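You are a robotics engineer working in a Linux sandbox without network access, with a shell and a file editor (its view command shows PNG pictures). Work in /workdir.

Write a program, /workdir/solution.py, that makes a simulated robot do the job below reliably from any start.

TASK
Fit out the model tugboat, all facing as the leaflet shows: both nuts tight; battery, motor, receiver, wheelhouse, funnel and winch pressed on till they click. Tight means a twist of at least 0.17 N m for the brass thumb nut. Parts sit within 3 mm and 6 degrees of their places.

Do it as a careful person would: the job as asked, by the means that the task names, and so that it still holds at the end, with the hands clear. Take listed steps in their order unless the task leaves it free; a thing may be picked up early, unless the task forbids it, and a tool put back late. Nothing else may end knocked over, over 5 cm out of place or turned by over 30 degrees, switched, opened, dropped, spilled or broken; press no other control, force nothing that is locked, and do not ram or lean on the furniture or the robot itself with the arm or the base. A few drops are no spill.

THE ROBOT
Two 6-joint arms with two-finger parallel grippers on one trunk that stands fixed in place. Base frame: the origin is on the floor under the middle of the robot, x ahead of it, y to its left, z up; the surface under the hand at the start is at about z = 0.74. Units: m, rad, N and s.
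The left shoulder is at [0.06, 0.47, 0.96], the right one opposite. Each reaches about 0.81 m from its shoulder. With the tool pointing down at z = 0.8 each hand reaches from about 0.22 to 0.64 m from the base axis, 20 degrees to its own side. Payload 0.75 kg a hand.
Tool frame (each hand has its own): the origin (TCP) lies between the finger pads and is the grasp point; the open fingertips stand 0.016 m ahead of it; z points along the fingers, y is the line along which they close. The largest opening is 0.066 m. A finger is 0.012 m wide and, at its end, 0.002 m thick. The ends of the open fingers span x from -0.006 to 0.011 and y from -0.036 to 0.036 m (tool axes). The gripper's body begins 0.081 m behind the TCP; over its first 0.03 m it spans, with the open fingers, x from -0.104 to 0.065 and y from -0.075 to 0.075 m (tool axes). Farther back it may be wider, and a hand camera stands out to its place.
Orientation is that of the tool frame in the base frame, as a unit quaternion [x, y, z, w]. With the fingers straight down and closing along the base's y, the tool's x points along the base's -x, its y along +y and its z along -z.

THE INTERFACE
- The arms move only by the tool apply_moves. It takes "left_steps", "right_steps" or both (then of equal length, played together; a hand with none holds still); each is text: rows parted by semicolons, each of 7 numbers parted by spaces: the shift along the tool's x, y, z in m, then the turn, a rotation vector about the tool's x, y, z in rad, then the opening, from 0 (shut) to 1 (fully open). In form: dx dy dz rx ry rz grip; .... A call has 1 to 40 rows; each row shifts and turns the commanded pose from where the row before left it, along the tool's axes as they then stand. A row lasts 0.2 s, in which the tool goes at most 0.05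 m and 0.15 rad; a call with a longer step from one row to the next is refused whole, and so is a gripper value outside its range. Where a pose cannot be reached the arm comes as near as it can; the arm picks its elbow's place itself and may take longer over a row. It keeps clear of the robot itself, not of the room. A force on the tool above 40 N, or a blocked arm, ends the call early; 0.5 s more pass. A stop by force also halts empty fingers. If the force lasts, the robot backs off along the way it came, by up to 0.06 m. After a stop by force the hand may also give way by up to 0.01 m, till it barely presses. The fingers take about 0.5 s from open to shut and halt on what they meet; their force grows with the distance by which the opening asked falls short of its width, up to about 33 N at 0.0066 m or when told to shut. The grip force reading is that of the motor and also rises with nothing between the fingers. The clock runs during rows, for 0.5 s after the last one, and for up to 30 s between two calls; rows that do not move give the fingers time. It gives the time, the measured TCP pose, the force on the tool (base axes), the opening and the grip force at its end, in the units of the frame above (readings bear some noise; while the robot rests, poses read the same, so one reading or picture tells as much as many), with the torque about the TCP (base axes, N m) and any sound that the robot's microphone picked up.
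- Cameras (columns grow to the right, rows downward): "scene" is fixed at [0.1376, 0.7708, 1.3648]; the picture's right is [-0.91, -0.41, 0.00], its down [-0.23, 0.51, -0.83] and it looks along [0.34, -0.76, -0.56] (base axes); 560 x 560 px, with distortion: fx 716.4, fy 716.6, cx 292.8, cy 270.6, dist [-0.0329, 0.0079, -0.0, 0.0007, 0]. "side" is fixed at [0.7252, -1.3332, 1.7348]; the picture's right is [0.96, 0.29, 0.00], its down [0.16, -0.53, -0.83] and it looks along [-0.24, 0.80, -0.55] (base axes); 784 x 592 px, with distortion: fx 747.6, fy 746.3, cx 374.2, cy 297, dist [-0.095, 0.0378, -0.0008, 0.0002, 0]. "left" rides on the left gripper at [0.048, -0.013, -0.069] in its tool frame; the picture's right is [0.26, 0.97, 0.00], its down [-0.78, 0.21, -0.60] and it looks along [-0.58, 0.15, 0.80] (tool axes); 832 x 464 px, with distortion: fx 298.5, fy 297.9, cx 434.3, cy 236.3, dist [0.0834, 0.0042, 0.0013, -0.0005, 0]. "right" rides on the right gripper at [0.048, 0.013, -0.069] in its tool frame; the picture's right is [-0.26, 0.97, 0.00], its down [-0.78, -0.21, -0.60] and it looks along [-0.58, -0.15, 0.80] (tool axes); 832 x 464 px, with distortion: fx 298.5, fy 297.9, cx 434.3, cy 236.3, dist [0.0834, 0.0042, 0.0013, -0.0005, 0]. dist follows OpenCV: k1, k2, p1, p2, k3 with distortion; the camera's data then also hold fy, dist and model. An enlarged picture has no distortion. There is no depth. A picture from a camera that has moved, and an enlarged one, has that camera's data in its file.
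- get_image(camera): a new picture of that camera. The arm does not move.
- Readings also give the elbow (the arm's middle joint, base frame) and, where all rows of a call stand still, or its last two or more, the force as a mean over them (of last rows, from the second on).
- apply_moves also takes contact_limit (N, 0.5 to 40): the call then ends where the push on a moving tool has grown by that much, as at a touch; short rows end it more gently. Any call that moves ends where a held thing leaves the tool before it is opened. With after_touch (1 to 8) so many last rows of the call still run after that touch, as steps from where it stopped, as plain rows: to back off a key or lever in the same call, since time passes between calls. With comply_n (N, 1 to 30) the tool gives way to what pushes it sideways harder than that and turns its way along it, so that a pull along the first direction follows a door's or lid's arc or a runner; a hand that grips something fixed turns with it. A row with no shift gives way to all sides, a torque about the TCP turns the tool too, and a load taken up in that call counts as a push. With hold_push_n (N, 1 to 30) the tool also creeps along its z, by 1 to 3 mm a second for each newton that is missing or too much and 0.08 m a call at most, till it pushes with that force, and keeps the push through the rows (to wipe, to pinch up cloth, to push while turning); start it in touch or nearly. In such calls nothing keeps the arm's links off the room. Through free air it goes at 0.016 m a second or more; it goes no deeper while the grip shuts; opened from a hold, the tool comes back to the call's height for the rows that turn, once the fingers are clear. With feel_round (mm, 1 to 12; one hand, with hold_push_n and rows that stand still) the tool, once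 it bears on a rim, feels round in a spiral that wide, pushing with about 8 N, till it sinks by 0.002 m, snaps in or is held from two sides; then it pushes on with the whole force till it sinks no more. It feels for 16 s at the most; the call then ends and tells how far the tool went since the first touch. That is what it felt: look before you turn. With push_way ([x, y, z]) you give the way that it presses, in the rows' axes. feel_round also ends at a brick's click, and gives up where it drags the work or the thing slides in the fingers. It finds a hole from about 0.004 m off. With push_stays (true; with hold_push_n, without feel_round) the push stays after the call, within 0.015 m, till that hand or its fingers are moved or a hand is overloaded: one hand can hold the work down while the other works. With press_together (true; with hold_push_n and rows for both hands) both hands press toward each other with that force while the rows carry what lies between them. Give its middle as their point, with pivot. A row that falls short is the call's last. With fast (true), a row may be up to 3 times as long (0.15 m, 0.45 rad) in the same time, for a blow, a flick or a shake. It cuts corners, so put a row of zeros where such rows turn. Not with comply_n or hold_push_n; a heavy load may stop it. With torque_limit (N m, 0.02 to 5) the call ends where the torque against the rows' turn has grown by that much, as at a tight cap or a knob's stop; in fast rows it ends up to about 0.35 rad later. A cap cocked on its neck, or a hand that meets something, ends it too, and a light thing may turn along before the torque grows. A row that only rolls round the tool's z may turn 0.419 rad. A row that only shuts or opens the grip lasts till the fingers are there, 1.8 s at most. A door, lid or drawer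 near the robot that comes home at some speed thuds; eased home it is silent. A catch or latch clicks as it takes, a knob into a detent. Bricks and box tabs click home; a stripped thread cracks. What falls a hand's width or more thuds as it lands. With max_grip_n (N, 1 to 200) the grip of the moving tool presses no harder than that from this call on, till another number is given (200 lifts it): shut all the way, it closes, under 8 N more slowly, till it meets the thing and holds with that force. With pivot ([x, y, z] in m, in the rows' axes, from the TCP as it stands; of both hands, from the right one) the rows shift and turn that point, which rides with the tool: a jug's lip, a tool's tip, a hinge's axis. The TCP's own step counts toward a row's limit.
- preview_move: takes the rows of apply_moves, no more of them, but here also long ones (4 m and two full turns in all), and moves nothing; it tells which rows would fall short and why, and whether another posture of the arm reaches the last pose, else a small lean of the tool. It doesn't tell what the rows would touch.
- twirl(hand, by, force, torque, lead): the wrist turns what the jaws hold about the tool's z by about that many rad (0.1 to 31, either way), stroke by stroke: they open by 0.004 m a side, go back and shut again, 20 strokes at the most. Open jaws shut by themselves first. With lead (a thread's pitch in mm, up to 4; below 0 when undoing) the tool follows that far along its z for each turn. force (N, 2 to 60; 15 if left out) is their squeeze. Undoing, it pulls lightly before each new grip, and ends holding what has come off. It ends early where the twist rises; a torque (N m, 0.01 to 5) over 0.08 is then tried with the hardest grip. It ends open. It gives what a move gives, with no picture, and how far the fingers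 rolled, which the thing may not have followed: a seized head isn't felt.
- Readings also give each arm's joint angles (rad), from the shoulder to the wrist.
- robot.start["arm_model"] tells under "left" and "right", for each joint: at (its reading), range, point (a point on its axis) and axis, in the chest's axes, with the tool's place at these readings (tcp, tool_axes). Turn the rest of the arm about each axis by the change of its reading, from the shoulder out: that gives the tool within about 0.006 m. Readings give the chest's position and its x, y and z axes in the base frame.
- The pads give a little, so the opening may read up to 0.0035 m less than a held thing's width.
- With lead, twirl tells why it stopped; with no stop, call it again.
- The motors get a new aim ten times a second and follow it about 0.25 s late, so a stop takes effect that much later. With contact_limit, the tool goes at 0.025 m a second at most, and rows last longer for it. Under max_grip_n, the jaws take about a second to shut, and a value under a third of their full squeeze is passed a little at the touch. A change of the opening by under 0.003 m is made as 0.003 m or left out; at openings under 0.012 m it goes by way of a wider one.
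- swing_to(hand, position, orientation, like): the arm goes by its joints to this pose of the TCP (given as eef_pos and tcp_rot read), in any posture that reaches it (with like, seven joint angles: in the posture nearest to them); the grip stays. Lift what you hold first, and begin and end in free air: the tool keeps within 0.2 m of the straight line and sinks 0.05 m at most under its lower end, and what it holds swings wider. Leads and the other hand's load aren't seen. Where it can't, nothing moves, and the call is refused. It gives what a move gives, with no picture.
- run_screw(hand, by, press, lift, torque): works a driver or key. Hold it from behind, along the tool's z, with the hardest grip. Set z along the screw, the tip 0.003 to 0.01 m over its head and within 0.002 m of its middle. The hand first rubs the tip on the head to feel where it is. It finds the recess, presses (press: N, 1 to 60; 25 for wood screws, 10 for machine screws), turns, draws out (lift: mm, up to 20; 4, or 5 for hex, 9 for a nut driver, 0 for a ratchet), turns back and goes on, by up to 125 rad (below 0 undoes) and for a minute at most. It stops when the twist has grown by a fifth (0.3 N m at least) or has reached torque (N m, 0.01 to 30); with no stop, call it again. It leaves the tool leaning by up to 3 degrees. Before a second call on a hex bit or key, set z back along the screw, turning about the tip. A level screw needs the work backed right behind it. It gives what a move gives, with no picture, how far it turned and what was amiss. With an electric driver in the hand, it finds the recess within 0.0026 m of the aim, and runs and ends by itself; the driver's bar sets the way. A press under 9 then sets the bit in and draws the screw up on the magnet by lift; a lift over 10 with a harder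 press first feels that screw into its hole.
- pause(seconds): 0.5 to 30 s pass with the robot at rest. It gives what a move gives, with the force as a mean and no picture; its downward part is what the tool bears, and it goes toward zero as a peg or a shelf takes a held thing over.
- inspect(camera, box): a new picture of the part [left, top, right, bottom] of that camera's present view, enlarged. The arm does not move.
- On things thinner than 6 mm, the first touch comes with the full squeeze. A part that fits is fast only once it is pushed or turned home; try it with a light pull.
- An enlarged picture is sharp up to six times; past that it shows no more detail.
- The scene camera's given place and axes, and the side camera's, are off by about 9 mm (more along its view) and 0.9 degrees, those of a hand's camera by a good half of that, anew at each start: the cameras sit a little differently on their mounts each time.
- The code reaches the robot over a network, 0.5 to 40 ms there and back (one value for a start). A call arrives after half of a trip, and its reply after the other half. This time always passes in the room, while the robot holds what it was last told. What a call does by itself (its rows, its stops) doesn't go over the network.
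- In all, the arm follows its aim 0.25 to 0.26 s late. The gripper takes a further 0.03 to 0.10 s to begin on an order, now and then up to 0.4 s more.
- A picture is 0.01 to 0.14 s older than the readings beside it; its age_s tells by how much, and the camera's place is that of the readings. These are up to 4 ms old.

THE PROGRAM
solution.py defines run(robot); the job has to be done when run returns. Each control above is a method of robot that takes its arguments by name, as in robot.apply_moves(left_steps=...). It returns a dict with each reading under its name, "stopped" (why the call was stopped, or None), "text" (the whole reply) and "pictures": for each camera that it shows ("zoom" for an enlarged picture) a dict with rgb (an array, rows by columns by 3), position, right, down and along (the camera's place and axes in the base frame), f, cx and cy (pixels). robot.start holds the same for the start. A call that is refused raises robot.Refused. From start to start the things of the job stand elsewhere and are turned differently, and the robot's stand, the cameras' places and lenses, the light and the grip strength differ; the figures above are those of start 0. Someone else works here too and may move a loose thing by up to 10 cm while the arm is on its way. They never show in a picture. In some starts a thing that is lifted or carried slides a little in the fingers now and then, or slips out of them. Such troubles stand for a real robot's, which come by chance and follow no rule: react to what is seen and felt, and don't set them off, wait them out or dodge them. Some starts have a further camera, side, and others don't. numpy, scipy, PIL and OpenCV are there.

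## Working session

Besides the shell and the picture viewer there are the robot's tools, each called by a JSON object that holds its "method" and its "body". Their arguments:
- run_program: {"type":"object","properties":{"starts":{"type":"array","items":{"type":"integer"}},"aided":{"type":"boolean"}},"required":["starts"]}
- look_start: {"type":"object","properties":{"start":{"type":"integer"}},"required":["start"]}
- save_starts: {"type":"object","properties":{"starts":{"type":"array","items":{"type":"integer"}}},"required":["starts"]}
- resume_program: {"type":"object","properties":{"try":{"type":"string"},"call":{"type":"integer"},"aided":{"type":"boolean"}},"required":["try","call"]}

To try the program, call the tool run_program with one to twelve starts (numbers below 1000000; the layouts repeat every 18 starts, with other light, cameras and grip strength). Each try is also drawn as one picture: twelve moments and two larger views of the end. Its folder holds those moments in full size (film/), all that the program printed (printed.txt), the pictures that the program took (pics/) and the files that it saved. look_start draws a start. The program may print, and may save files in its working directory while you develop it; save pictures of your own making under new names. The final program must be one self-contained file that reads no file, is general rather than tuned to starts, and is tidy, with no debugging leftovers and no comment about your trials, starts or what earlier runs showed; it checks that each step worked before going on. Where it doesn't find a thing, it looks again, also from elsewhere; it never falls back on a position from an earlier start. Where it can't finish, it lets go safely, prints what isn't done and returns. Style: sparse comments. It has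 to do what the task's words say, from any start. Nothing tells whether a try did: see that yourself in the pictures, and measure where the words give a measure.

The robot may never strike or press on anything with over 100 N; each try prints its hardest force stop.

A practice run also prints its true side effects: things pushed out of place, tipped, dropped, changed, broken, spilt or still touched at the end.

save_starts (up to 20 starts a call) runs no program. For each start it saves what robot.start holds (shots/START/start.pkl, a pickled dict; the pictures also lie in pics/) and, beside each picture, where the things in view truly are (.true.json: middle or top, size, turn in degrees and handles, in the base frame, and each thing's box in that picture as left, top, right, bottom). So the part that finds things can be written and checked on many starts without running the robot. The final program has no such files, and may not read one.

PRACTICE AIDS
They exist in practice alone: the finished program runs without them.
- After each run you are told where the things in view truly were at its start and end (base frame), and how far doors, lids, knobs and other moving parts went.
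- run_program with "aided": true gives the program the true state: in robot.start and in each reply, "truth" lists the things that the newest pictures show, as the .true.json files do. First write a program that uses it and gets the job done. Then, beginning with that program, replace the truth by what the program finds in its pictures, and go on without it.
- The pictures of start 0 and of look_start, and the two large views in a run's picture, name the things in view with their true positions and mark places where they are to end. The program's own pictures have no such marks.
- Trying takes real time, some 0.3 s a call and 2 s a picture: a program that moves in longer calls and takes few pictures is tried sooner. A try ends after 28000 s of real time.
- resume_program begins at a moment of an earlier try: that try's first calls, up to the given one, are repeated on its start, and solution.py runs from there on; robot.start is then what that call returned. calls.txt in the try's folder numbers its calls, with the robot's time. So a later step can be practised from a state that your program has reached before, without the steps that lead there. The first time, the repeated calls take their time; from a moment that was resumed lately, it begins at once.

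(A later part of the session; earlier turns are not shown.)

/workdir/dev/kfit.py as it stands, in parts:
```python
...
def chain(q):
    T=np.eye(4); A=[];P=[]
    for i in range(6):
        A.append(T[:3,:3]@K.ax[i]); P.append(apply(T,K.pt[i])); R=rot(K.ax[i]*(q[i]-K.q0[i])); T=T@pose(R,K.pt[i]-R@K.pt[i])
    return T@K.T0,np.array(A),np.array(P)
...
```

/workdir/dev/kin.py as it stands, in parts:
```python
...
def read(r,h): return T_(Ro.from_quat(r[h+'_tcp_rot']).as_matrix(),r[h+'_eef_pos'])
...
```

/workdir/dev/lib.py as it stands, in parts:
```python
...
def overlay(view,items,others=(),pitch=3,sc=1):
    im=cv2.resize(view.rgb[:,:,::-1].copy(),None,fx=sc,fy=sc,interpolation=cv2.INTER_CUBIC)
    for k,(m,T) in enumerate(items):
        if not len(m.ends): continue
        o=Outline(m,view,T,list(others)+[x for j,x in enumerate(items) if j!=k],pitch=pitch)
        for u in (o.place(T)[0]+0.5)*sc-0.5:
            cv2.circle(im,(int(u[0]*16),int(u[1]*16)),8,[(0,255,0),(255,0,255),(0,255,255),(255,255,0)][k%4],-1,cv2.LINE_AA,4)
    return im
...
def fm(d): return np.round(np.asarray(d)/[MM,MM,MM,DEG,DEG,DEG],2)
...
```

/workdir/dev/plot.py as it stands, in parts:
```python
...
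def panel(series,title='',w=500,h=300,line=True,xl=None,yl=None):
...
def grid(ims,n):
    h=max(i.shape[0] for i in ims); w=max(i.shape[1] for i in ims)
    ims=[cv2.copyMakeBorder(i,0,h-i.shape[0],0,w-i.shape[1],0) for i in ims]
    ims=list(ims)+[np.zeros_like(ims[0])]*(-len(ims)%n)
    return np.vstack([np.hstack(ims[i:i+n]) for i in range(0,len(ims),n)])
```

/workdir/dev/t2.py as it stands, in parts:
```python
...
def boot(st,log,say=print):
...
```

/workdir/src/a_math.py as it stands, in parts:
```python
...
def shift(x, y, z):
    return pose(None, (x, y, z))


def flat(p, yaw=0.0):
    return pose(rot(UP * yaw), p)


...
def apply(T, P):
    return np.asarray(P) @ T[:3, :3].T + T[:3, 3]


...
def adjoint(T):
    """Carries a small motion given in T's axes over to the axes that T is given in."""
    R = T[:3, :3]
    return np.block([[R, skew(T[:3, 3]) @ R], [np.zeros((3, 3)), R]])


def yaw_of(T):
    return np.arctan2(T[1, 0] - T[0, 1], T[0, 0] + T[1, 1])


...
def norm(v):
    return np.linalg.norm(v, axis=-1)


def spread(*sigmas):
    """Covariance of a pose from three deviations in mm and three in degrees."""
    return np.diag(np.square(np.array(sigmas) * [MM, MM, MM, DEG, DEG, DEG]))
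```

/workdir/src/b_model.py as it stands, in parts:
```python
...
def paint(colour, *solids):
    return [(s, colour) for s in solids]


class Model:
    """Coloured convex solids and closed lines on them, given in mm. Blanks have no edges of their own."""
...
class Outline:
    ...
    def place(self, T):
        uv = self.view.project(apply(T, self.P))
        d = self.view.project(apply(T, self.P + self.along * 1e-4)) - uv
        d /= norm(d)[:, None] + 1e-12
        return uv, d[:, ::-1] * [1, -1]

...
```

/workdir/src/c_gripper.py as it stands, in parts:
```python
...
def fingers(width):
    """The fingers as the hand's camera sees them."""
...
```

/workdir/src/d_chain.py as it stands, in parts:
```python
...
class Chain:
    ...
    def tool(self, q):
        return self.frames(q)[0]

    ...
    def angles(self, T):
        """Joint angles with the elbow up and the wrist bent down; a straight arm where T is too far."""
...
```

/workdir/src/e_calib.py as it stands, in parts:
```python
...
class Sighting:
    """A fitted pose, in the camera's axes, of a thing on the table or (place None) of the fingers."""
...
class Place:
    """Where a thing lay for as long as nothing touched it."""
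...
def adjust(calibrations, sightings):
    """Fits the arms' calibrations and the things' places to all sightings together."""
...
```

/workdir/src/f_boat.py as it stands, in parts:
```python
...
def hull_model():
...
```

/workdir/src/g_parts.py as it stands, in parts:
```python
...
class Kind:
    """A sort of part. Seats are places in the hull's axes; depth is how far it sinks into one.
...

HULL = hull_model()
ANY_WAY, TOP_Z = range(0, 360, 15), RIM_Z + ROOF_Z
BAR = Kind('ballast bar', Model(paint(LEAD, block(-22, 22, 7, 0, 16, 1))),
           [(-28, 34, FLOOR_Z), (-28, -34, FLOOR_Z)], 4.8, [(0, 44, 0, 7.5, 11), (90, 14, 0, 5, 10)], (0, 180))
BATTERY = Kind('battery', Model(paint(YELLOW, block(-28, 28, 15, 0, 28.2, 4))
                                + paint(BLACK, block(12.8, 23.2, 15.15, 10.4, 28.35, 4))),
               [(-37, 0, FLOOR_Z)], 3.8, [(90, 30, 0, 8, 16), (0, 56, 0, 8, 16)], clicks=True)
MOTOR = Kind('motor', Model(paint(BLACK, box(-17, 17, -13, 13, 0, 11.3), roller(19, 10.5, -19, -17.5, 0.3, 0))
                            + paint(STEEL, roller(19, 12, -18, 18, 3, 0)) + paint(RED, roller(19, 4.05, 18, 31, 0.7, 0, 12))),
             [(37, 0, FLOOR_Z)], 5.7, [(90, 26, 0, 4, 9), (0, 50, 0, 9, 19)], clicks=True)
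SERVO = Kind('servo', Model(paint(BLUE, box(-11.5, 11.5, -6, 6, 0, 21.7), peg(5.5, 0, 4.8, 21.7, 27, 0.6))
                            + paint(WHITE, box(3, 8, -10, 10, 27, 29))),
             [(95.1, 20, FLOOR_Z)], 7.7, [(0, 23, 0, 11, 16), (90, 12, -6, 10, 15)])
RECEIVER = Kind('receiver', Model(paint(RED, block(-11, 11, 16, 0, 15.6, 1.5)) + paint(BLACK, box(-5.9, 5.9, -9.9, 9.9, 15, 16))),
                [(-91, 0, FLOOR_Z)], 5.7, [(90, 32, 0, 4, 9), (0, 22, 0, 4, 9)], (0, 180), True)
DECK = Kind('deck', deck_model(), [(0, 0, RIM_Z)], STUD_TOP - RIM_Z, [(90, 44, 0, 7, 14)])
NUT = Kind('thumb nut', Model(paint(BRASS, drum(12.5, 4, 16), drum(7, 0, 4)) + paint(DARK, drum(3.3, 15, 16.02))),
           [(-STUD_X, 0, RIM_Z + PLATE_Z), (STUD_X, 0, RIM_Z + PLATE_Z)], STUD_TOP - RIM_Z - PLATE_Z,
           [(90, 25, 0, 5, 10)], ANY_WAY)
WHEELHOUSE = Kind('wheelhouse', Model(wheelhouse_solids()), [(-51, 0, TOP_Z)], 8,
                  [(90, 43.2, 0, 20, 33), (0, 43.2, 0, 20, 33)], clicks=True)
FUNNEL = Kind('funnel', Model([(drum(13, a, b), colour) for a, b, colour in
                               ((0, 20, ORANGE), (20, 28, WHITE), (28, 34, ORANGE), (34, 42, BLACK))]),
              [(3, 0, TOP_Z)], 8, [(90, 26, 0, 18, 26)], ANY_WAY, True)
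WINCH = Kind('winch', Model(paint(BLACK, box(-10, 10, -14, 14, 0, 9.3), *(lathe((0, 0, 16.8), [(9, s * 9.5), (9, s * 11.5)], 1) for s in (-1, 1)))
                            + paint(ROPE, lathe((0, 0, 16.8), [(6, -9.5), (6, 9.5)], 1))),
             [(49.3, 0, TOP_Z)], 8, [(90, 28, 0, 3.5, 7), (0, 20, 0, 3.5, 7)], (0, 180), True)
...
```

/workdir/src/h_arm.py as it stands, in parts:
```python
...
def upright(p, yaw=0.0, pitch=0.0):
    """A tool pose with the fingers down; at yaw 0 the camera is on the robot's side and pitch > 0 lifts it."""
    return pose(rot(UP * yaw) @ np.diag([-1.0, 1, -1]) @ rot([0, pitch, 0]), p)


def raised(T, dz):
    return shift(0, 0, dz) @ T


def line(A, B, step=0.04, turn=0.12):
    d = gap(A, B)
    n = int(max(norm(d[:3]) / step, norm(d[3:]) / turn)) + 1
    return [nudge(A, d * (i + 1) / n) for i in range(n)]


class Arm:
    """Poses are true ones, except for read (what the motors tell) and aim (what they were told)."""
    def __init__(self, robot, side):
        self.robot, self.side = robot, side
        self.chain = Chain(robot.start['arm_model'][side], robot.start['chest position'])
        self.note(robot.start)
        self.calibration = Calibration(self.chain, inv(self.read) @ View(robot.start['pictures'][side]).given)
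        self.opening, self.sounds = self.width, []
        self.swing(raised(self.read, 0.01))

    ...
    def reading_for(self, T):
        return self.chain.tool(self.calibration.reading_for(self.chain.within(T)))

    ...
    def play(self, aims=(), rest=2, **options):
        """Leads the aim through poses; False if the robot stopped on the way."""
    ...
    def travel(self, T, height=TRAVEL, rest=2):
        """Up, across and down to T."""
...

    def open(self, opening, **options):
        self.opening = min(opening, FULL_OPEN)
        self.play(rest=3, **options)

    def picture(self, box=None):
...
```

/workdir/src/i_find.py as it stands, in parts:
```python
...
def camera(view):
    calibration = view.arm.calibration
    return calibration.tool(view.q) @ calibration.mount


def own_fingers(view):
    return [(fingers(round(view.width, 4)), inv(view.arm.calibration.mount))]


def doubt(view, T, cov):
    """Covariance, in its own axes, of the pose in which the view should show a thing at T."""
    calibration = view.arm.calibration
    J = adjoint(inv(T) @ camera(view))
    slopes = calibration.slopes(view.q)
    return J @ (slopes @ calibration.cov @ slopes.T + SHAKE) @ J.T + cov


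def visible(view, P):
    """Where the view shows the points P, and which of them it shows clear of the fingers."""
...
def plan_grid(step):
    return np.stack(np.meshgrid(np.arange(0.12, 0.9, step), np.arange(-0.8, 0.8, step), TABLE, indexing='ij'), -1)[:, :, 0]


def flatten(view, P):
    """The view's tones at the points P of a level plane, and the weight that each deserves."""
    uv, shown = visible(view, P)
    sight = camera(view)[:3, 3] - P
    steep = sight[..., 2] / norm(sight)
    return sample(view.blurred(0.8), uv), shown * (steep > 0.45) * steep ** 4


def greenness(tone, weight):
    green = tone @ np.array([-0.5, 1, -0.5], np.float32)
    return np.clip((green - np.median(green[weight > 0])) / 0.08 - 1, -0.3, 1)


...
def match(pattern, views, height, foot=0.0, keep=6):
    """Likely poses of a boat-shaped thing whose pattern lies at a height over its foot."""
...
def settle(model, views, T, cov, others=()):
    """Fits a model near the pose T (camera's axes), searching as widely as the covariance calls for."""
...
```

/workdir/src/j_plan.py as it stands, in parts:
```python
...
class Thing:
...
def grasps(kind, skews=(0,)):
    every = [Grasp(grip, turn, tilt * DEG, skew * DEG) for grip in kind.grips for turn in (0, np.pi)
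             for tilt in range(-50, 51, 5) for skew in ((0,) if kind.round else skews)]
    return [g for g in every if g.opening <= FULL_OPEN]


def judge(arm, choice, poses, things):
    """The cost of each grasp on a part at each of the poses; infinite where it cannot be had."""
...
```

```bash
cd /workdir && cat > dev/t7.py <<'EOF'
from lib import *
log=pickle.load(open('runs/009_start9/log.pkl','rb')); ims=[]
for n in range(4):
    for j in (2,1,0,4):
        L=[l for l in log if l[0]==(n,j)]; c=np.array([l[1] for l in L]); q=np.array([l[2] for l in L])
        ims.append(panel([((c[:,j]-c[0,j])*1e3,(q[:,j]-c[0,j])*1e3)],f'pose {n} joint {j}',w=380,h=260))
for n in (1,3):
    for j in (3,5):
        L=[l for l in log if l[0]==(n,j)]; c=np.array([l[1] for l in L]); q=np.array([l[2] for l in L])
        ims.append(panel([((c[:,j]-c[0,j])*1e3,(q[:,j]-c[0,j])*1e3)],f'pose {n} joint {j}',w=380,h=260))
cv2.imwrite('v/a.png',grid(ims,4))
for n in range(4):
    print(n); 
    for l in log:
        if l[0]==(n,-1): print(np.round((l[2]-l[1])*1e3,1),l[3])
EOF
python3 dev/t7.py
```

```text
0
[ 1.9  7.6  3.7  2.2 -7.1  0.7] [ 0.3  -0.24  1.09]
[ 2.3  8.9  2.9  1.9 -5.6  1.3] [ 0.17 -0.31  1.07]
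[ 2.1  8.6  3.7  1.9 -6.1  1.2] [ 0.17 -0.31  1.3 ]
[ 2.1  8.8  3.8  1.9 -6.5  1.2] [-0.04 -0.32  1.04]
1
[-0.1  5.2 -2.9 -0.9  5.6  6.7] [0.42 0.04 1.13]
[-0.1  5.4 -2.1 -0.9  4.6  6.6] [ 0.31 -0.15  1.13]
[ 0.1  5.7 -1.8 -0.9  4.1  6.8] [ 0.16 -0.27  0.75]
[ 0.1  5.9 -1.  -0.9  3.1  6.8] [ 0.19 -0.37  0.98]
2
[ 1.2  8.   8.7 -1.  -6.7  1.7] [ 0.4  -0.54  1.15]
[ 0.6 11.2  2.9  0.8 -1.9  0.8] [ 0.22 -0.2   1.12]
[ 0.7 10.2  5.8  0.8 -3.9  0.9] [ 0.19 -0.11  0.72]
[ 0.6  8.1 10.8  0.8 -6.8  0.8] [-0.13  0.17  1.14]
3
[-0.4 19.7 -6.   0.7  1.5  0.4] [0.9  0.03 1.09]
[-0.5 21.7 -7.9  0.5  3.3  0.4] [ 0.99 -0.3   1.1 ]
[-0.6 21.7 -6.7  0.6  2.   0.3] [ 0.75 -0.19  0.8 ]
[-0.6 21.9 -6.8  4.5  2.8 -4.2] [0.34 0.07 1.09]
```

View /workdir/v/a.png

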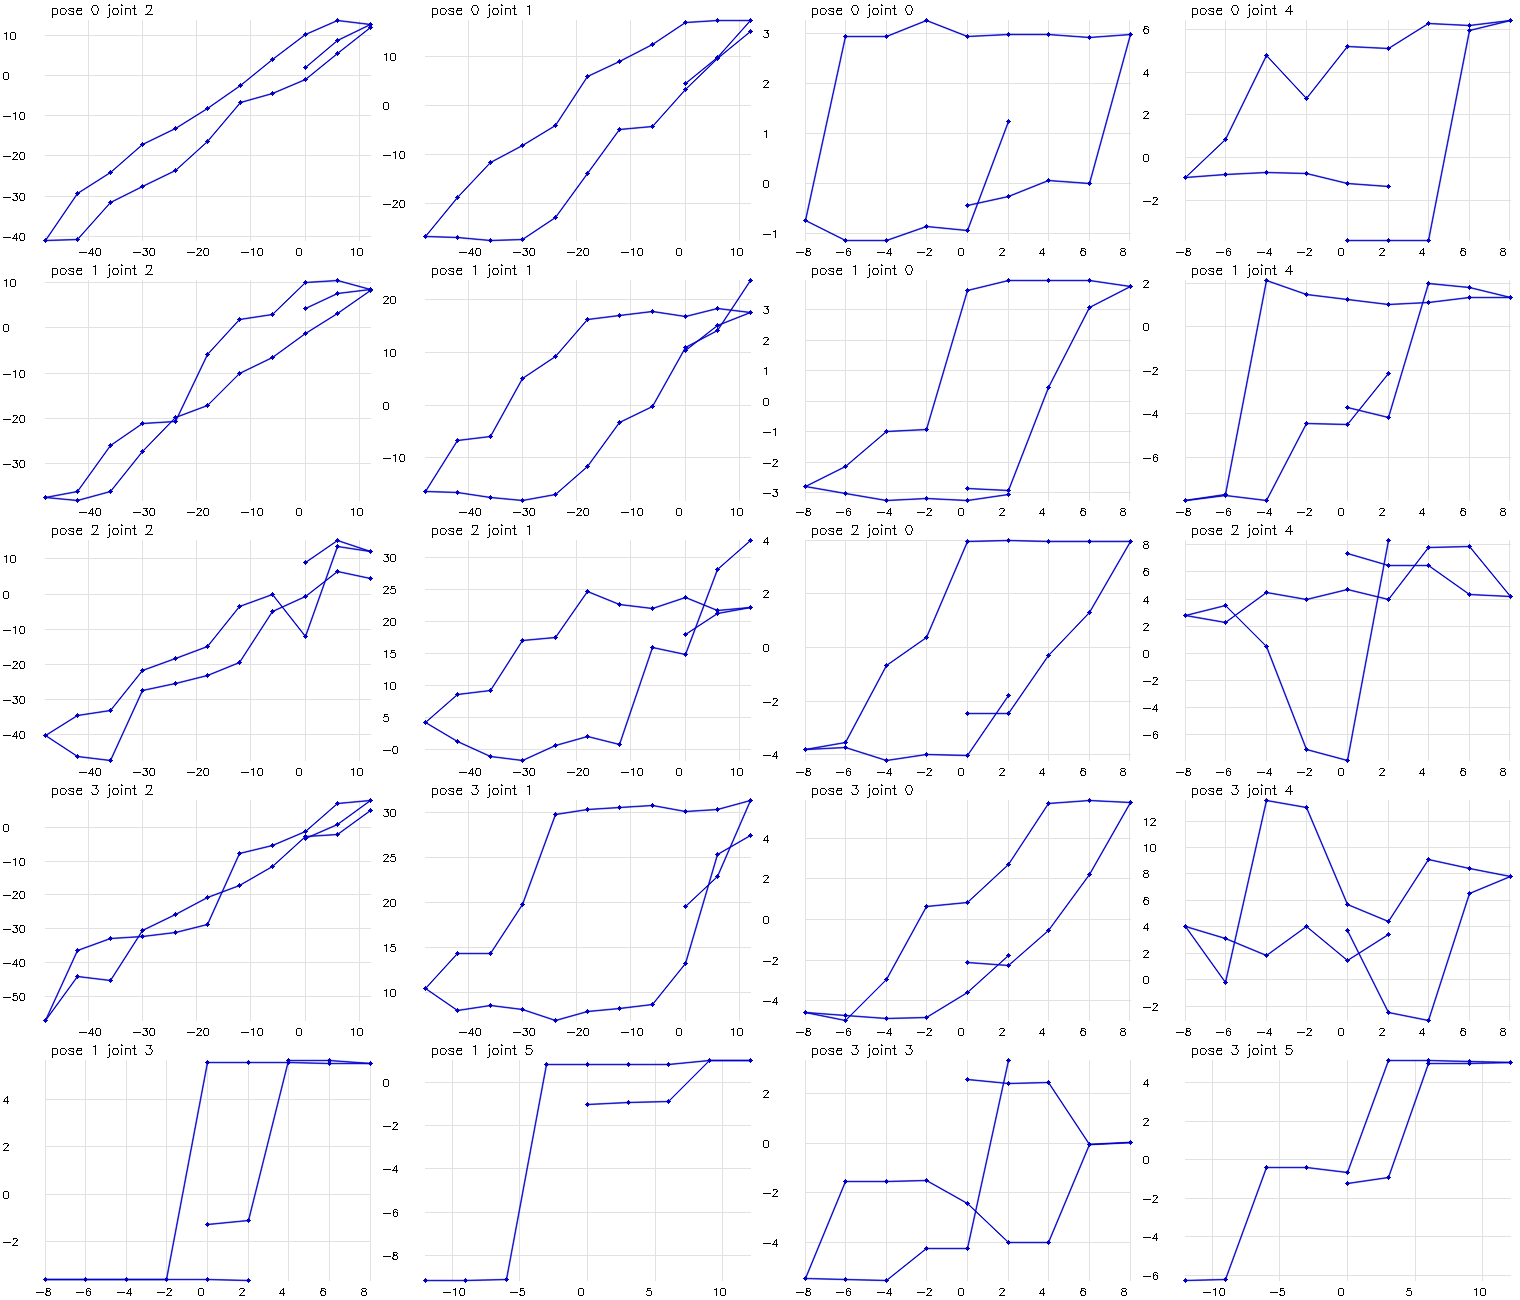

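```bash
cd /workdir && cat > solution.py <<'EOF'
import sys; sys.path.insert(0,'/workdir/dev')
from lib import *
def run(robot):
    A={h:Arm(robot,h) for h in('left','right')}; log=[]
    A['right'].travel(upright((0.27,-0.5,1.02)))
    a=A['left']; c=a.chain
    def go(q,tag,**k):
        a.play([c.tool(q+[0,0,0,0,0,.04]),c.tool(q)],**k); log.append((tag,q.copy(),a.q.copy(),a.force.copy(),a.reply['clock'],np.array(a.reply['left_joint angles'])[[0,1,3,4,5,6]],a.read))
    for n,(r,z,pitch) in enumerate(((.3,.85,0),(.45,.85,0),(.57,.85,0),(.68,.84,-35))):
        a.travel(upright((.06+r*np.cos(.2),.47-r*np.sin(.2),z),-.2,pitch*DEG)); q=c.angles(a.aim)
        for i in range(4): go(q,(n,-1))
        for j,steps in((2,[6]*3+[-6]*6+[6]*6),(1,[6]*3+[-6]*10+[6]*10),(0,[2]*5+[-2]*8+[2]*5),(4,[2]*5+[-2]*8+[2]*5),(3,[2]*5+[-2]*8+[2]*5),(5,[3]*5+[-3]*8)):
            if n in(0,2) and j in(3,5): continue
            for s in steps: q[j]+=s*1e-3; go(q,(n,j))
    pickle.dump(log,open('log.pkl','wb'))
EOF
sed -i 's/009_start9/010_start9/' dev/t7.py
```

```text
(no output)
```

{"method": "run_program", "body": {"starts": [9], "aided": true}}

```text
start 9: the program ran to its end; ended at 513 s after 381 calls; force stops 0; side effects: none; picture: runs/010_start9/film.png
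truly, at the start (base frame, m): open tugboat hull middle [0.47, -0.06, 0.788], turned -91.0 degrees; green tugboat deck middle [0.296, -0.069, 0.754], turned -88.0 degrees; blue rudder servo middle [0.283, -0.298, 0.754], turned 17.0 degrees; ballast bar middle [0.449, -0.301, 0.748], turned 49.0 degrees; ballast bar middle [0.349, -0.351, 0.748], turned 159.0 degrees; yellow battery pack middle [0.372, 0.206, 0.754], turned 106.0 degrees; drive motor middle [0.463, 0.168, 0.755], turned -158.0 degrees; red radio receiver middle [0.272, 0.192, 0.748], turned -170.0 degrees; brass thumb nut middle [0.454, -0.404, 0.748], turned 151.0 degrees; brass thumb nut middle [0.6, -0.292, 0.748], turned -151.0 degrees; white wheelhouse middle [0.598, 0.023, 0.762], turned -84.0 degrees; orange funnel middle [0.286, -0.411, 0.761], turned 67.0 degrees; towing winch middle [0.621, -0.137, 0.753], turned -159.0 degrees; capstan drum middle [0.443, -0.49, 0.778], turned -90.0 degrees; planked capstan base middle [0.453, -0.65, 0.798], turned -90.0 degrees
truly, at the end (base frame, m): open tugboat hull middle [0.47, -0.06, 0.788], turned -91.0 degrees; green tugboat deck middle [0.296, -0.069, 0.754], turned -88.0 degrees; blue rudder servo middle [0.283, -0.298, 0.754], turned 17.0 degrees; ballast bar middle [0.449, -0.301, 0.748], turned 49.0 degrees; ballast bar middle [0.349, -0.351, 0.748], turned 159.0 degrees; yellow battery pack middle [0.372, 0.206, 0.754], turned 106.0 degrees; drive motor middle [0.463, 0.168, 0.755], turned -158.0 degrees; red radio receiver middle [0.272, 0.192, 0.748], turned -170.0 degrees; brass thumb nut middle [0.454, -0.404, 0.748], turned 151.0 degrees; brass thumb nut middle [0.6, -0.292, 0.748], turned -151.0 degrees; white wheelhouse middle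 [0.598, 0.023, 0.762], turned -84.0 degrees; orange funnel middle [0.286, -0.411, 0.761], turned 67.0 degrees; towing winch middle [0.621, -0.137, 0.753], turned -159.0 degrees; capstan drum middle [0.443, -0.49, 0.778], turned -90.0 degrees; brass crown nut middle [0.313, -0.68, 0.748], turned 90.0 degrees; planked capstan base middle [0.453, -0.65, 0.798], turned -90.0 degrees
```

```bash
cd /workdir && python3 - <<'EOF'
s=open('dev/t7.py').read()
s=s.replace("ims.append(panel([((c[:,j]-c[0,j])*1e3,(q[:,j]-c[0,j])*1e3)]","r=np.array([l[5] for l in L]); r=r-(r-q).mean(0); ims.append(panel([((c[:,j]-c[0,j])*1e3,(x[:,j]-c[0,j])*1e3) for x in (q,r)]")
open('dev/t7.py','w').write(s)
EOF
python3 dev/t7.py
```

```text
0
[ 3.  11.1  3.4 -0.8 -8.6  7.8] [1.28 0.04 0.53]
[ 2.6 10.7  3.5  4.6 -7.9 -0.2] [0.24 0.06 0.11]
[ 2.6 12.1  4.9  1.4 -6.8  7.9] [ 1.23  0.02 -0.2 ]
[ 2.1 11.7  5.4 -1.3 -7.1 13.5] [ 0.46 -0.13 -0.32]
1
[ 0.6  6.   4.2 -0.9 -2.2  1.4] [-0.87  0.5   0.53]
[-0.1  6.9  3.7 -1.1 -0.7 10.9] [1.09 0.09 0.74]
[-0.6  9.8  3.4  0.5  2.9  3.4] [-2.16  0.44  0.53]
[-0.  10.1  3.6 -1.3 -1.8 11.1] [-0.24  0.02  0.4 ]
2
[-0.8 18.6  0.4 -3.4 -5.2  5.9] [ 2.99 -0.34  0.32]
[-0.9 18.3  2.  -3.4 -6.5  7.9] [ 2.01 -0.68  0.63]
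[-0.9 19.6  0.1 -3.6 -4.   5.9] [ 2.17 -0.48  0.65]
[-0.7 20.  -0.9 -4.1  2.6  8.1] [-4.29  1.15  0.04]
3
[ 0.2 19.4 -8.7 -5.7  6.3 10.8] [-0.67  0.06  0.38]
[  1.   19.4  -4.2 -11.7   5.6  19.2] [-1.7   0.13  0.85]
[ 1.3 19.8 -4.4 -9.   5.6 17.9] [-0.22  0.07  0.31]
[ 0.2 21.9  1.3 -4.2 -1.5 11.9] [ 2.57 -0.57  0.25]
```

View /workdir/v/a.png

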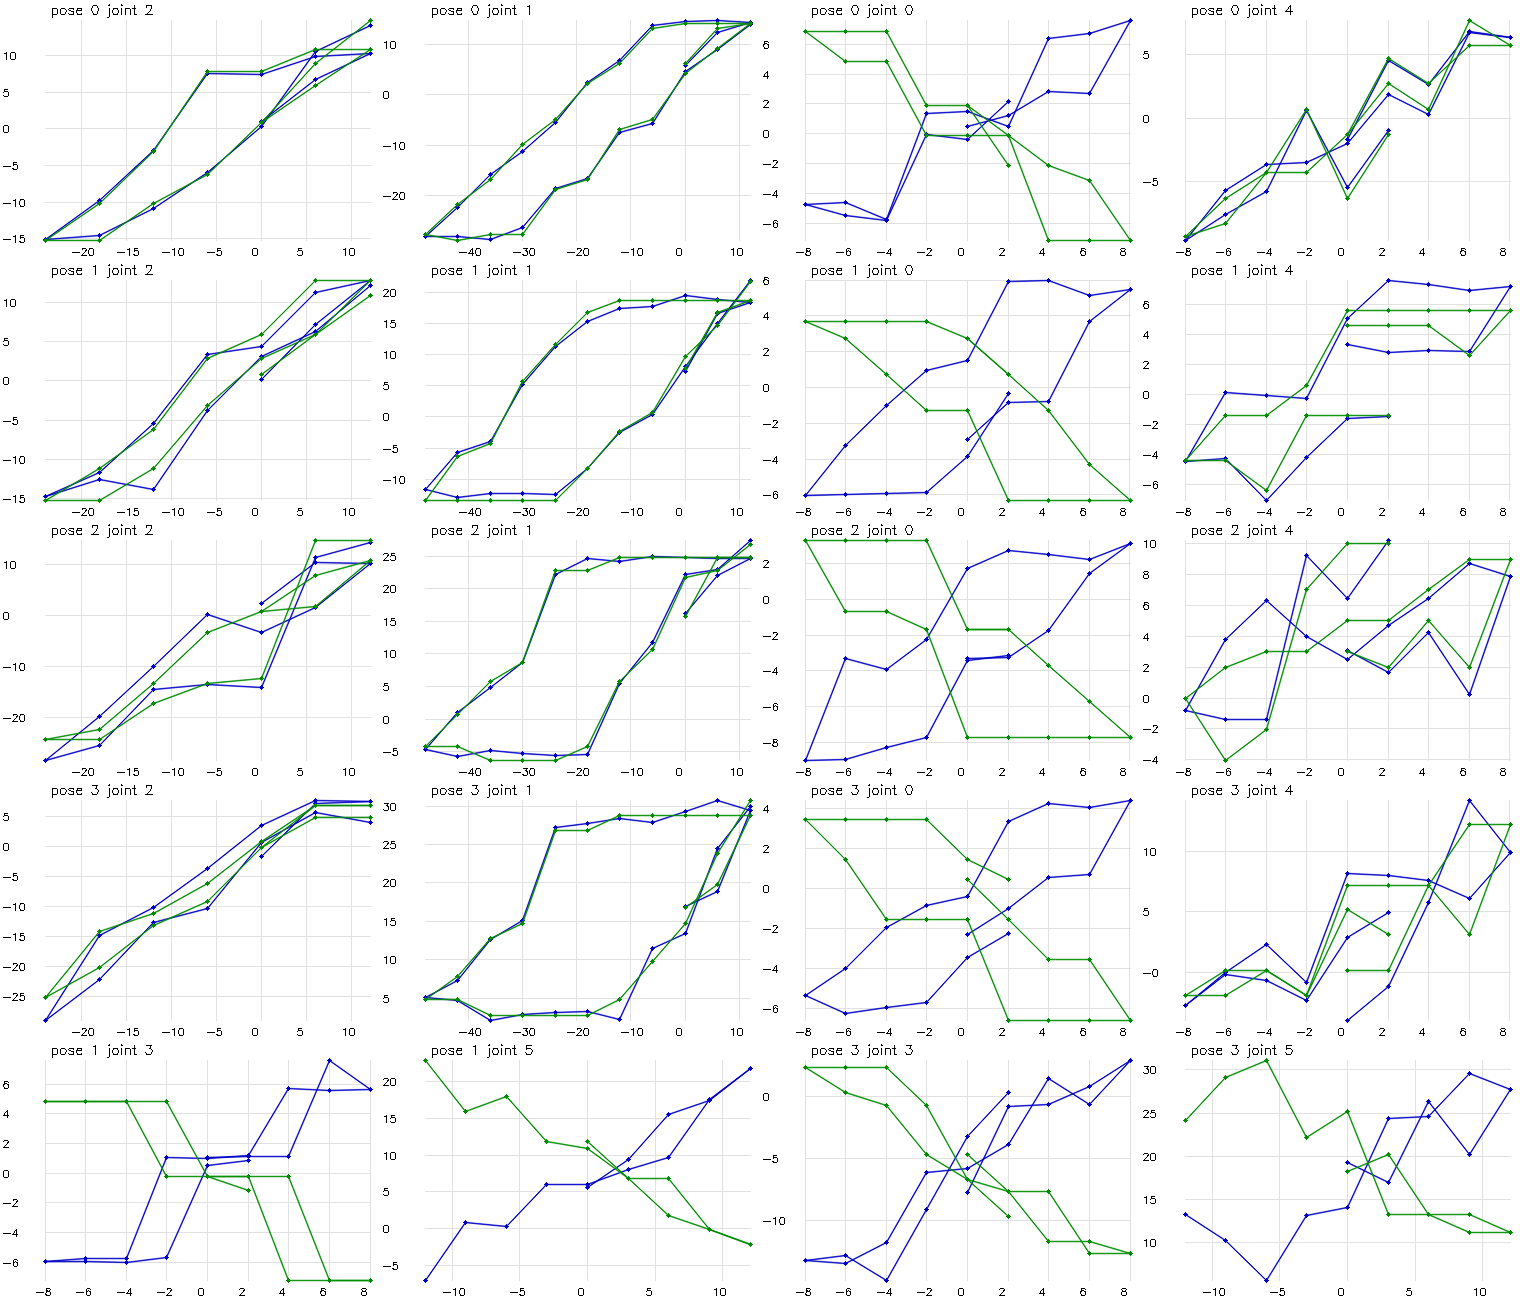

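```bash
cd /workdir && python3 - <<'EOF'
s=open('src/g_parts.py').read()
s=s.replace("HULL = hull_model()\n","HULL = Kind('hull', hull_model(), [], 0, [])\n")
open('src/g_parts.py','w').write(s)
s=open('src/h_arm.py').read()
s=s.replace('''        self.opening, self.sounds = self.width, []
''','''        self.opening, self.held = self.width, None
''')
s=s.replace('''    def open(self, opening''','''    def steer(self, T, tolerance=1.2 * MM, tries=3, **options):
        """Brings the hand to T, which lies no higher than it."""
        for _ in range(tries):
            error = gap(self.T, T)
            if norm(error[:3]) < tolerance and norm(error[3:]) < 0.8 * DEG:
                break
            goal = self.reading_for(raised(T, min(self.T[2, 3] - T[2, 3], 0)))
            aimed = self.chain.angles(self.aim) + self.chain.angles(goal) - self.q
            aimed[2] = max(aimed[2], 0.1)
            if not self.play([self.chain.tool(aimed)], **options):
                return False
            log('steer', fm(gap(T, self.T)))
        return True

    def open(self, opening''')
open('src/h_arm.py','w').write(s)
EOF
cat > src/k_scene.py <<'EOF'


# ---------------------------------------------------------------- what is known of the table

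SURVEY = ((0.28, 0.1, 1.0, 0, 15), (0.3, 0.12, 0.98, -70, 10), (0.3, 0.0, 1.0, 0, 0), (0.42, 0.1, 1.0, -60, 10),
          (0.45, 0.1, 0.98, 60, 0), (0.5, 0.15, 1.0, 0, 20), (0.52, 0.2, 0.98, -90, 0), (0.52, 0.3, 1.0, 0, 15),
          (0.4, 0.3, 1.0, 0, 20), (0.3, 0.3, 1.0, 0, 10))
STILL = spread(1, 1, 1, 0.1, 0.1, 0.3)


class Trouble(Exception):
    pass


class Scene:
    def __init__(self, robot):
        self.robot = robot
        self.arms = [Arm(robot, side) for side in ('left', 'right')]
        self.sightings, self.things, self.busy = [], [], None

    def use(self, arm):
        """Parks the other arm."""
        if arm is not self.busy:
            for other in self.arms:
                if other is not arm:
                    other.travel(upright((0.27, np.sign(other.chain.shoulder[1]) * 0.5, 1.02)))
            self.busy = arm

    def learn(self, view, place, found):
        self.sightings.append(Sighting(view.arm.calibration, view.q, place, found))
        adjust([arm.calibration for arm in self.arms], self.sightings)

    def survey(self):
        views = []
        for arm in self.arms:
            self.use(arm)
            side = np.sign(arm.chain.shoulder[1])
            for x, y, z, yaw, pitch in SURVEY:
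                arm.travel(upright((x, side * y, z), side * yaw * DEG, pitch * DEG))
                views.append(arm.picture())
        return views

    def search(self, kind, pattern, views, height):
        best = None
        for T in match(pattern, views, height, keep=4):
            view = max(views, key=lambda v: visible(v, apply(T, kind.model.points[::10]))[1].sum())
            found = settle(kind.model, [view], inv(camera(view)) @ T, doubt(view, T, spread(3, 3, 1, 0.1, 0.1, 2)),
                           own_fingers(view))
            if best is None or found.support > best[0].support:
                best = found, view, T
        return best

    def confirm(self, kind, place, view):
        found = settle(kind.model, [view], inv(camera(view)) @ place.T, doubt(view, place.T, STILL), own_fingers(view))
        if found.support > 0.35 and found.count > 40:
            self.learn(view, place, found)

    def calibrate(self, views):
        """Finds the deck and the hull, and from them where the hands and their cameras truly are."""
        P, deck = plan_grid(0.01), None

        def green(view):
            tone, weight = flatten(view, P)
            return weight.any() and ((greenness(tone, weight) > 0.5) * weight).sum()

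        for arm in self.arms:
            own = sorted((v for v in views if v.arm is arm), key=green, reverse=True)
            for view in own[::4]:
                mount = arm.calibration.mount
                cov = adjoint(mount) @ arm.calibration.cov[9:, 9:] @ adjoint(mount).T + SHAKE
                self.learn(view, None, settle(fingers(round(view.width, 4)), [view], inv(mount), cov))
            found, view, T = self.search(DECK, DECK_PATTERN, own[:1], PLATE_Z * MM)
            deck = deck or Place(T)
            self.learn(view, deck, found)
            for view in own[1:]:
                self.confirm(DECK, deck, view)
        found, best, T = self.search(HULL, HULL_PATTERN, views, RIM_Z * MM)
        hull = Place(T)
        self.learn(best, hull, found)
        for view in views:
            if view is not best:
                self.confirm(HULL, hull, view)
        self.hull, self.deck = Thing(HULL, hull.T), Thing(DECK, deck.T)
        self.things += [self.hull, self.deck]

    def in_sight(self, view, *but):
        """All that may hide a thing from the view, in the camera's axes."""
        back = inv(camera(view))
        others = [(t.model, back @ t.T) for t in self.things if t not in but and norm((back @ t.T)[:3, 3]) < 0.4]
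        return others + own_fingers(view)

    def locate(self, view, thing, cov):
        """Corrects a thing's pose from a view; tells how well it fitted."""
        found = settle(thing.model, [view], inv(camera(view)) @ thing.T, doubt(view, thing.T, cov), self.in_sight(view, thing))
        log('locate', thing.kind.name, round(found.support, 2), found.count, fm(gap(thing.T, camera(view) @ found.T)))
        return found
EOF
cat >> dev/lib.py <<'EOF'
LOGF=[None]
def log(*a):
    t=' '.join(str(x) for x in a)
    if LOGF[0] is None: print(t)
    else: LOGF[0].write(t+'\n'); LOGF[0].flush()
EOF
cat > dev/harness.py <<'EOF'
from lib import *
import lib,os,json,io
NAMES=dict(bar=BAR,pack=BATTERY,motor=MOTOR,servo=SERVO,receiver=RECEIVER,deck=DECK,nut=NUT,wheelhouse=WHEELHOUSE,funnel=FUNNEL,winch=WINCH,hull=HULL)
SHIFT={'hull':.0044,'deck':.0044,'motor':-.006}
def truth_things(k):
    out={}
    for f in glob.glob(f'/workdir/shots/{k%18}/pics/*.true.json'):
        for t in json.load(open(f))['things']: out[(t['name'],*t['centre'])]=t
    L=[]
    for t in out.values():
        n=t['name'].split()[-1]; T=flat((*t['centre'][:2],.74),t['yaw']*DEG)
        if 'crown' in t['name'] or n not in NAMES:
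            s=np.array(t['size'])*500; L.append(Thing(Kind('other',Model(paint(WOOD,box(-s[0],s[0],-s[1],s[1],0,2*s[2]))),[],0,[]),T)); continue
        L.append(Thing(NAMES[n],T@shift(SHIFT.get(n,0),0,0)))
    return L
def start_no(): return int(os.path.basename(os.getcwd()).split('start')[1].split('_')[0])
class Proxy:
    def __init__(s,robot,n=0): s.robot,s.n,s.start,s.Refused,s.rec=robot,n,robot.start,robot.Refused,[]
    def __getattr__(s,name):
        f=getattr(s.robot,name)
        def call(**k):
            s.n+=1; r=f(**k)
            extra=[l for l in r.get('text','').split('\n') if not l.startswith(('left','right','chest','clock','truth'))] if name not in('get_image','inspect') else []
            if r.get('stopped') or extra: log(f'  #{s.n}',name,{a:b for a,b in k.items() if 'steps' not in a and a not in('position','orientation')},'|',r.get('stopped'),'|',' '.join(extra)[:400])
            elif name in('get_image','inspect'): log(f'  #{s.n} picture')
            return r
        return call
SHARED={f'{k.name}':k for k in NAMES.values()}; SHARED.update({f'm{k.name}':k.model for k in NAMES.values()})
def save(job,name):
    ids={id(v):k for k,v in SHARED.items()}; ids[id(job.robot)]='robot'
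    class P(pickle.Pickler):
        def persistent_id(s,o): return ids.get(id(o))
    for a in job.arms: a.reply={k:v for k,v in a.reply.items() if k!='pictures'}
    with open(f'{name}.pkl','wb') as f: P(f).dump((job.robot.n,job))
    log('== checkpoint',name,'call',job.robot.n)
def load(path,robot=None):
    px=Proxy(robot) if robot else None
    class U(pickle.Unpickler):
        def persistent_load(s,k): return px if k=='robot' else SHARED[k]
    n,job=U(open(path,'rb')).load()
    if px: px.n=n
    return job
def openlog(): lib.LOGF[0]=open('log.txt','w')
def aid(job,k):
    L=truth_things(k); H=[t for t in L if t.kind is HULL][0]; off=shift(*(job.hull.T[:3,3]-H.T[:3,3]))
    for t in L:
        if t.kind not in(HULL,DECK): t.T=off@t.T; job.things.append(t)
def show(job,view,name,things=None,sc=1.5):
    back=inv(camera(view)); items=[(t.model,back@t.T) for t in (things or job.things) if t.kind.name!='other']
    cv2.imwrite(name+'.png',overlay(view,items,own_fingers(view),sc=sc,pitch=4))
EOF
cat > solution.py <<'EOF'
import sys; sys.path.insert(0,'/workdir/dev')
from harness import *
def run(robot):
    openlog(); job=Scene(Proxy(robot)); t=time.time(); views=job.survey(); log('survey',time.time()-t)
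    job.calibrate(views); log('calib',time.time()-t,[round(s.misfit) for s in job.sightings]); aid(job,start_no()); save(job,'boot')
    for a in job.arms: log(np.round(a.calibration.x*1000,1))
EOF
```

```text
(no output)
```

{"method": "run_program", "body": {"starts": [11]}}

```text
start 11: the program ran to its end; ended at 80 s after 44 calls; force stops 0; side effects: none; picture: runs/011_start11/film.png
truly, at the start (base frame, m): open tugboat hull middle [0.453, 0.032, 0.788], turned -86.0 degrees; green tugboat deck middle [0.288, 0.078, 0.754], turned -88.0 degrees; blue rudder servo middle [0.279, -0.219, 0.754], turned 12.0 degrees; ballast bar middle [0.626, -0.293, 0.748], turned -156.0 degrees; ballast bar middle [0.421, -0.233, 0.748], turned 50.0 degrees; yellow battery pack middle [0.61, 0.107, 0.754], turned 1.0 degrees; drive motor middle [0.53, 0.244, 0.755], turned 10.0 degrees; red radio receiver middle [0.426, 0.281, 0.748], turned 156.0 degrees; brass thumb nut middle [0.355, -0.229, 0.748], turned 143.0 degrees; brass thumb nut middle [0.485, -0.277, 0.748], turned -141.0 degrees; white wheelhouse middle [0.306, 0.348, 0.762], turned -83.0 degrees; orange funnel middle [0.559, -0.138, 0.761], turned 176.0 degrees; towing winch middle [0.562, 0.184, 0.753], turned -150.0 degrees; capstan drum middle [0.443, -0.39, 0.778], turned -90.0 degrees
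truly, at the end (base frame, m): open tugboat hull middle [0.453, 0.032, 0.788], turned -86.0 degrees; green tugboat deck middle [0.288, 0.078, 0.754], turned -88.0 degrees; blue rudder servo middle [0.279, -0.219, 0.754], turned 12.0 degrees; ballast bar middle [0.626, -0.293, 0.748], turned -156.0 degrees; ballast bar middle [0.421, -0.233, 0.748], turned 50.0 degrees; yellow battery pack middle [0.61, 0.107, 0.754], turned 1.0 degrees; drive motor middle [0.53, 0.244, 0.755], turned 10.0 degrees; red radio receiver middle [0.426, 0.281, 0.748], turned 156.0 degrees; brass thumb nut middle [0.355, -0.229, 0.748], turned 143.0 degrees; brass thumb nut middle [0.485, -0.277, 0.748], turned -141.0 degrees; white wheelhouse middle [0.306, 0.348, 0.762], turned -83.0 degrees; orange funnel middle [0.559, -0.138, 0.761], turned 176.0 degrees; towing winch middle [0.562, 0.184, 0.753], turned -150.0 degrees; capstan drum middle [0.443, -0.39, 0.778], turned -90.0 degrees; brass crown nut middle [0.313, -0.58, 0.748], turned 90.0 degrees; planked capstan base middle [0.453, -0.55, 0.798], turned -90.0 degrees
```

```bash
cd /workdir && grep -v picture runs/011_start11/log.txt; tail -2 runs/011_start11/calls.txt; cat runs/011_start11/printed.txt
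```

```text
survey 53.51274824142456
calib 60.35054540634155 [1, 1, 1, 1, 2, 1, 1, 23, 0, 0, 1, 0, 2, 2, 2, 1, 1, 0, 0, 0, 0, 0, 0, 0, 0, 0, 0, 1, 0, 1, 0, 0, 0, 0, 0, 0, 6, 0, 1, 0, 0, 0]
== checkpoint boot call 44
[-2.9 -0.1  0.1 -0.5 -0.5  9.9 -0.6  0.   0.   2.   4.  -5.8 10.6 -5.6 -2.2]
[  0.1  -4.1   1.  -11.5   3.3 -29.9   0.4   0.3   0.   -6.3  -3.9  -4.6  -0.   -5.4  -7.3]
43 80.3 s apply_moves
44 80.3 s get_image
```

```bash
cd /workdir && cat > dev/exp.py <<'EOF'
from harness import *
LYING=spread(3,3,.5,.3,.3,4)
def best_direct(job,t,seat,arms=None,vertical=False):
    others=[o for o in job.things if o is not t]; G=[g for g in grasps(t.kind) if not vertical or g.tilt==0]; turns=np.array([flat((0,0,0),a) for a in t.kind.turns]); best=None
    for a in arms or job.arms:
        pick=judge(a,G,t.T@turns,others); put=judge(a,G,job.hull.T@seat@turns,others); tot=pick.min(0)+put.min(0); g=tot.argmin()
        if best is None or tot[g]<best[0]: best=tot[g],a,G[g],turns[pick[:,g].argmin()],turns[put[:,g].argmin()]
    log('plan',t.kind.name,round(best[0],1),best[1].side,best[2].grip,round(best[2].tilt/DEG)); return best[1:]
def hold(job,a,t,v,cov):
    M=a.calibration.mount; t.T=a.calibration.tool(v.q)@a.grip
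    f=settle(t.model,[v],inv(M)@a.grip,cov,job.in_sight(v,t)); log('hold',round(f.support,2),f.count,fm(gap(a.grip,M@f.T)))
    a.grip=M@f.T; t.T=a.T@a.grip; return f
def pick(job,a,t,g,turn,tag=''):
    job.use(a); t.T=t.T@turn; a.opening=min(g.opening+.006,.066)
    a.travel(raised(t.T@g.T,t.kind.height+.015)); v=a.picture()
    f=job.locate(v,t,LYING); T=camera(v)@f.T; t.T=flat(T[:3,3],yaw_of(T)); show(job,v,tag+t.kind.name+'_0',[t])
    a.opening=g.opening; goal=t.T@g.T
    a.steer(raised(goal,t.kind.height),tries=2); a.steer(raised(goal,.008),tries=2); a.steer(goal,tries=2)
    a.grip=inv(a.T)@t.T; a.open(0); log('shut',a.width,a.reply[a.side+'_grip_force'],g.width,fm(gap(goal,a.T)))
    a.play(line(a.aim,raised(a.aim,.06),.015)); v=a.picture(); log('lifted',a.width)
    hold(job,a,t,v,spread(2,2,2,3,3,3)); show(job,v,tag+t.kind.name+'_1',[t])
def hover(job,a,t,seat,base=None,dz=.012,tag=''):
    base=base or job.hull
    a.travel(raised(base.T@seat,t.kind.depth+dz)@inv(a.grip)); v=a.picture()
    hold(job,a,t,v,spread(1,1,1,1,1,1)); f=job.locate(v,base,spread(2,2,1,.3,.3,.5)); base.T=camera(v)@f.T
    log('over',fm(gap(base.T@seat,t.T))); show(job,v,tag+t.kind.name+'_2',[t,base])
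def where(job,a,t,seat,base=None): return fm(gap((base or job.hull).T@seat,a.T@a.grip))
def thing(job,kind,i=0): return [t for t in job.things if t.kind is kind][i]
EOF
cat > solution.py <<'EOF'
import sys; sys.path.insert(0,'/workdir/dev')
from exp import *
def run(robot):
    openlog(); job=load('/workdir/runs/011_start11/boot.pkl',robot)
    t=thing(job,MOTOR); a,g,turn,turn2=best_direct(job,t,MOTOR.seats[0]); seat=MOTOR.seats[0]@turn2
    pick(job,a,t,g,turn); hover(job,a,t,seat)
    a.steer(raised(job.hull.T@seat,t.kind.depth+.003)@inv(a.grip),.0006,4); log(where(job,a,t,seat))
    job.cur=a,t,seat; save(job,'hover')
    for i in range(16):
        a.play([raised(a.aim,-.002)]); log('down',where(job,a,t,seat),a.force,a.width)
    v=a.picture(); hold(job,a,t,v,spread(2,2,2,3,3,3)); f=job.locate(v,job.hull,spread(2,2,1,.3,.3,.5)); job.hull.T=camera(v)@f.T; log(where(job,a,t,seat)); show(job,v,'end',[t,job.hull])
EOF
```

```text
(no output)
```

{"method": "resume_program", "body": {"try": "011_start11", "call": 44, "aided": true}}

```text
start 11: the program ran to its end; ended at 135 s after 35 calls; force stops 0; side effects: tg motor is still touched; picture: runs/012_start11/film.png
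truly, at the start (base frame, m): open tugboat hull middle [0.453, 0.032, 0.788], turned -86.0 degrees; green tugboat deck middle [0.288, 0.078, 0.754], turned -88.0 degrees; blue rudder servo middle [0.279, -0.219, 0.754], turned 12.0 degrees; ballast bar middle [0.626, -0.293, 0.748], turned -156.0 degrees; ballast bar middle [0.421, -0.233, 0.748], turned 50.0 degrees; yellow battery pack middle [0.61, 0.107, 0.754], turned 1.0 degrees; drive motor middle [0.53, 0.244, 0.755], turned 10.0 degrees; red radio receiver middle [0.426, 0.281, 0.748], turned 156.0 degrees; brass thumb nut middle [0.355, -0.229, 0.748], turned 143.0 degrees; brass thumb nut middle [0.485, -0.277, 0.748], turned -141.0 degrees; white wheelhouse middle [0.306, 0.348, 0.762], turned -83.0 degrees; orange funnel middle [0.559, -0.138, 0.761], turned 176.0 degrees; towing winch middle [0.562, 0.184, 0.753], turned -150.0 degrees; capstan drum middle [0.443, -0.39, 0.778], turned -90.0 degrees
truly, at the end (base frame, m): open tugboat hull middle [0.453, 0.031, 0.788], turned -86.0 degrees; green tugboat deck middle [0.288, 0.078, 0.754], turned -88.0 degrees; blue rudder servo middle [0.279, -0.219, 0.754], turned 12.0 degrees; ballast bar middle [0.626, -0.293, 0.748], turned -156.0 degrees; ballast bar middle [0.421, -0.233, 0.748], turned 50.0 degrees; yellow battery pack middle [0.61, 0.107, 0.754], turned 1.0 degrees; drive motor middle [0.456, -0.017, 0.793], turned -86.0 degrees; red radio receiver middle [0.426, 0.281, 0.748], turned 156.0 degrees; brass thumb nut middle [0.355, -0.229, 0.748], turned 143.0 degrees; brass thumb nut middle [0.485, -0.277, 0.748], turned -141.0 degrees; white wheelhouse middle [0.306, 0.348, 0.762], turned -83.0 degrees; orange funnel middle [0.559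, -0.138, 0.761], turned 176.0 degrees; towing winch middle [0.562, 0.184, 0.753], turned -150.0 degrees; brass crown nut middle [0.313, -0.58, 0.748], turned 90.0 degrees; capstan drum middle [0.443, -0.39, 0.778], turned -90.0 degrees; tugboat leaflet middle [0.779, 0.05, 0.873], turned -88.0 degrees
```

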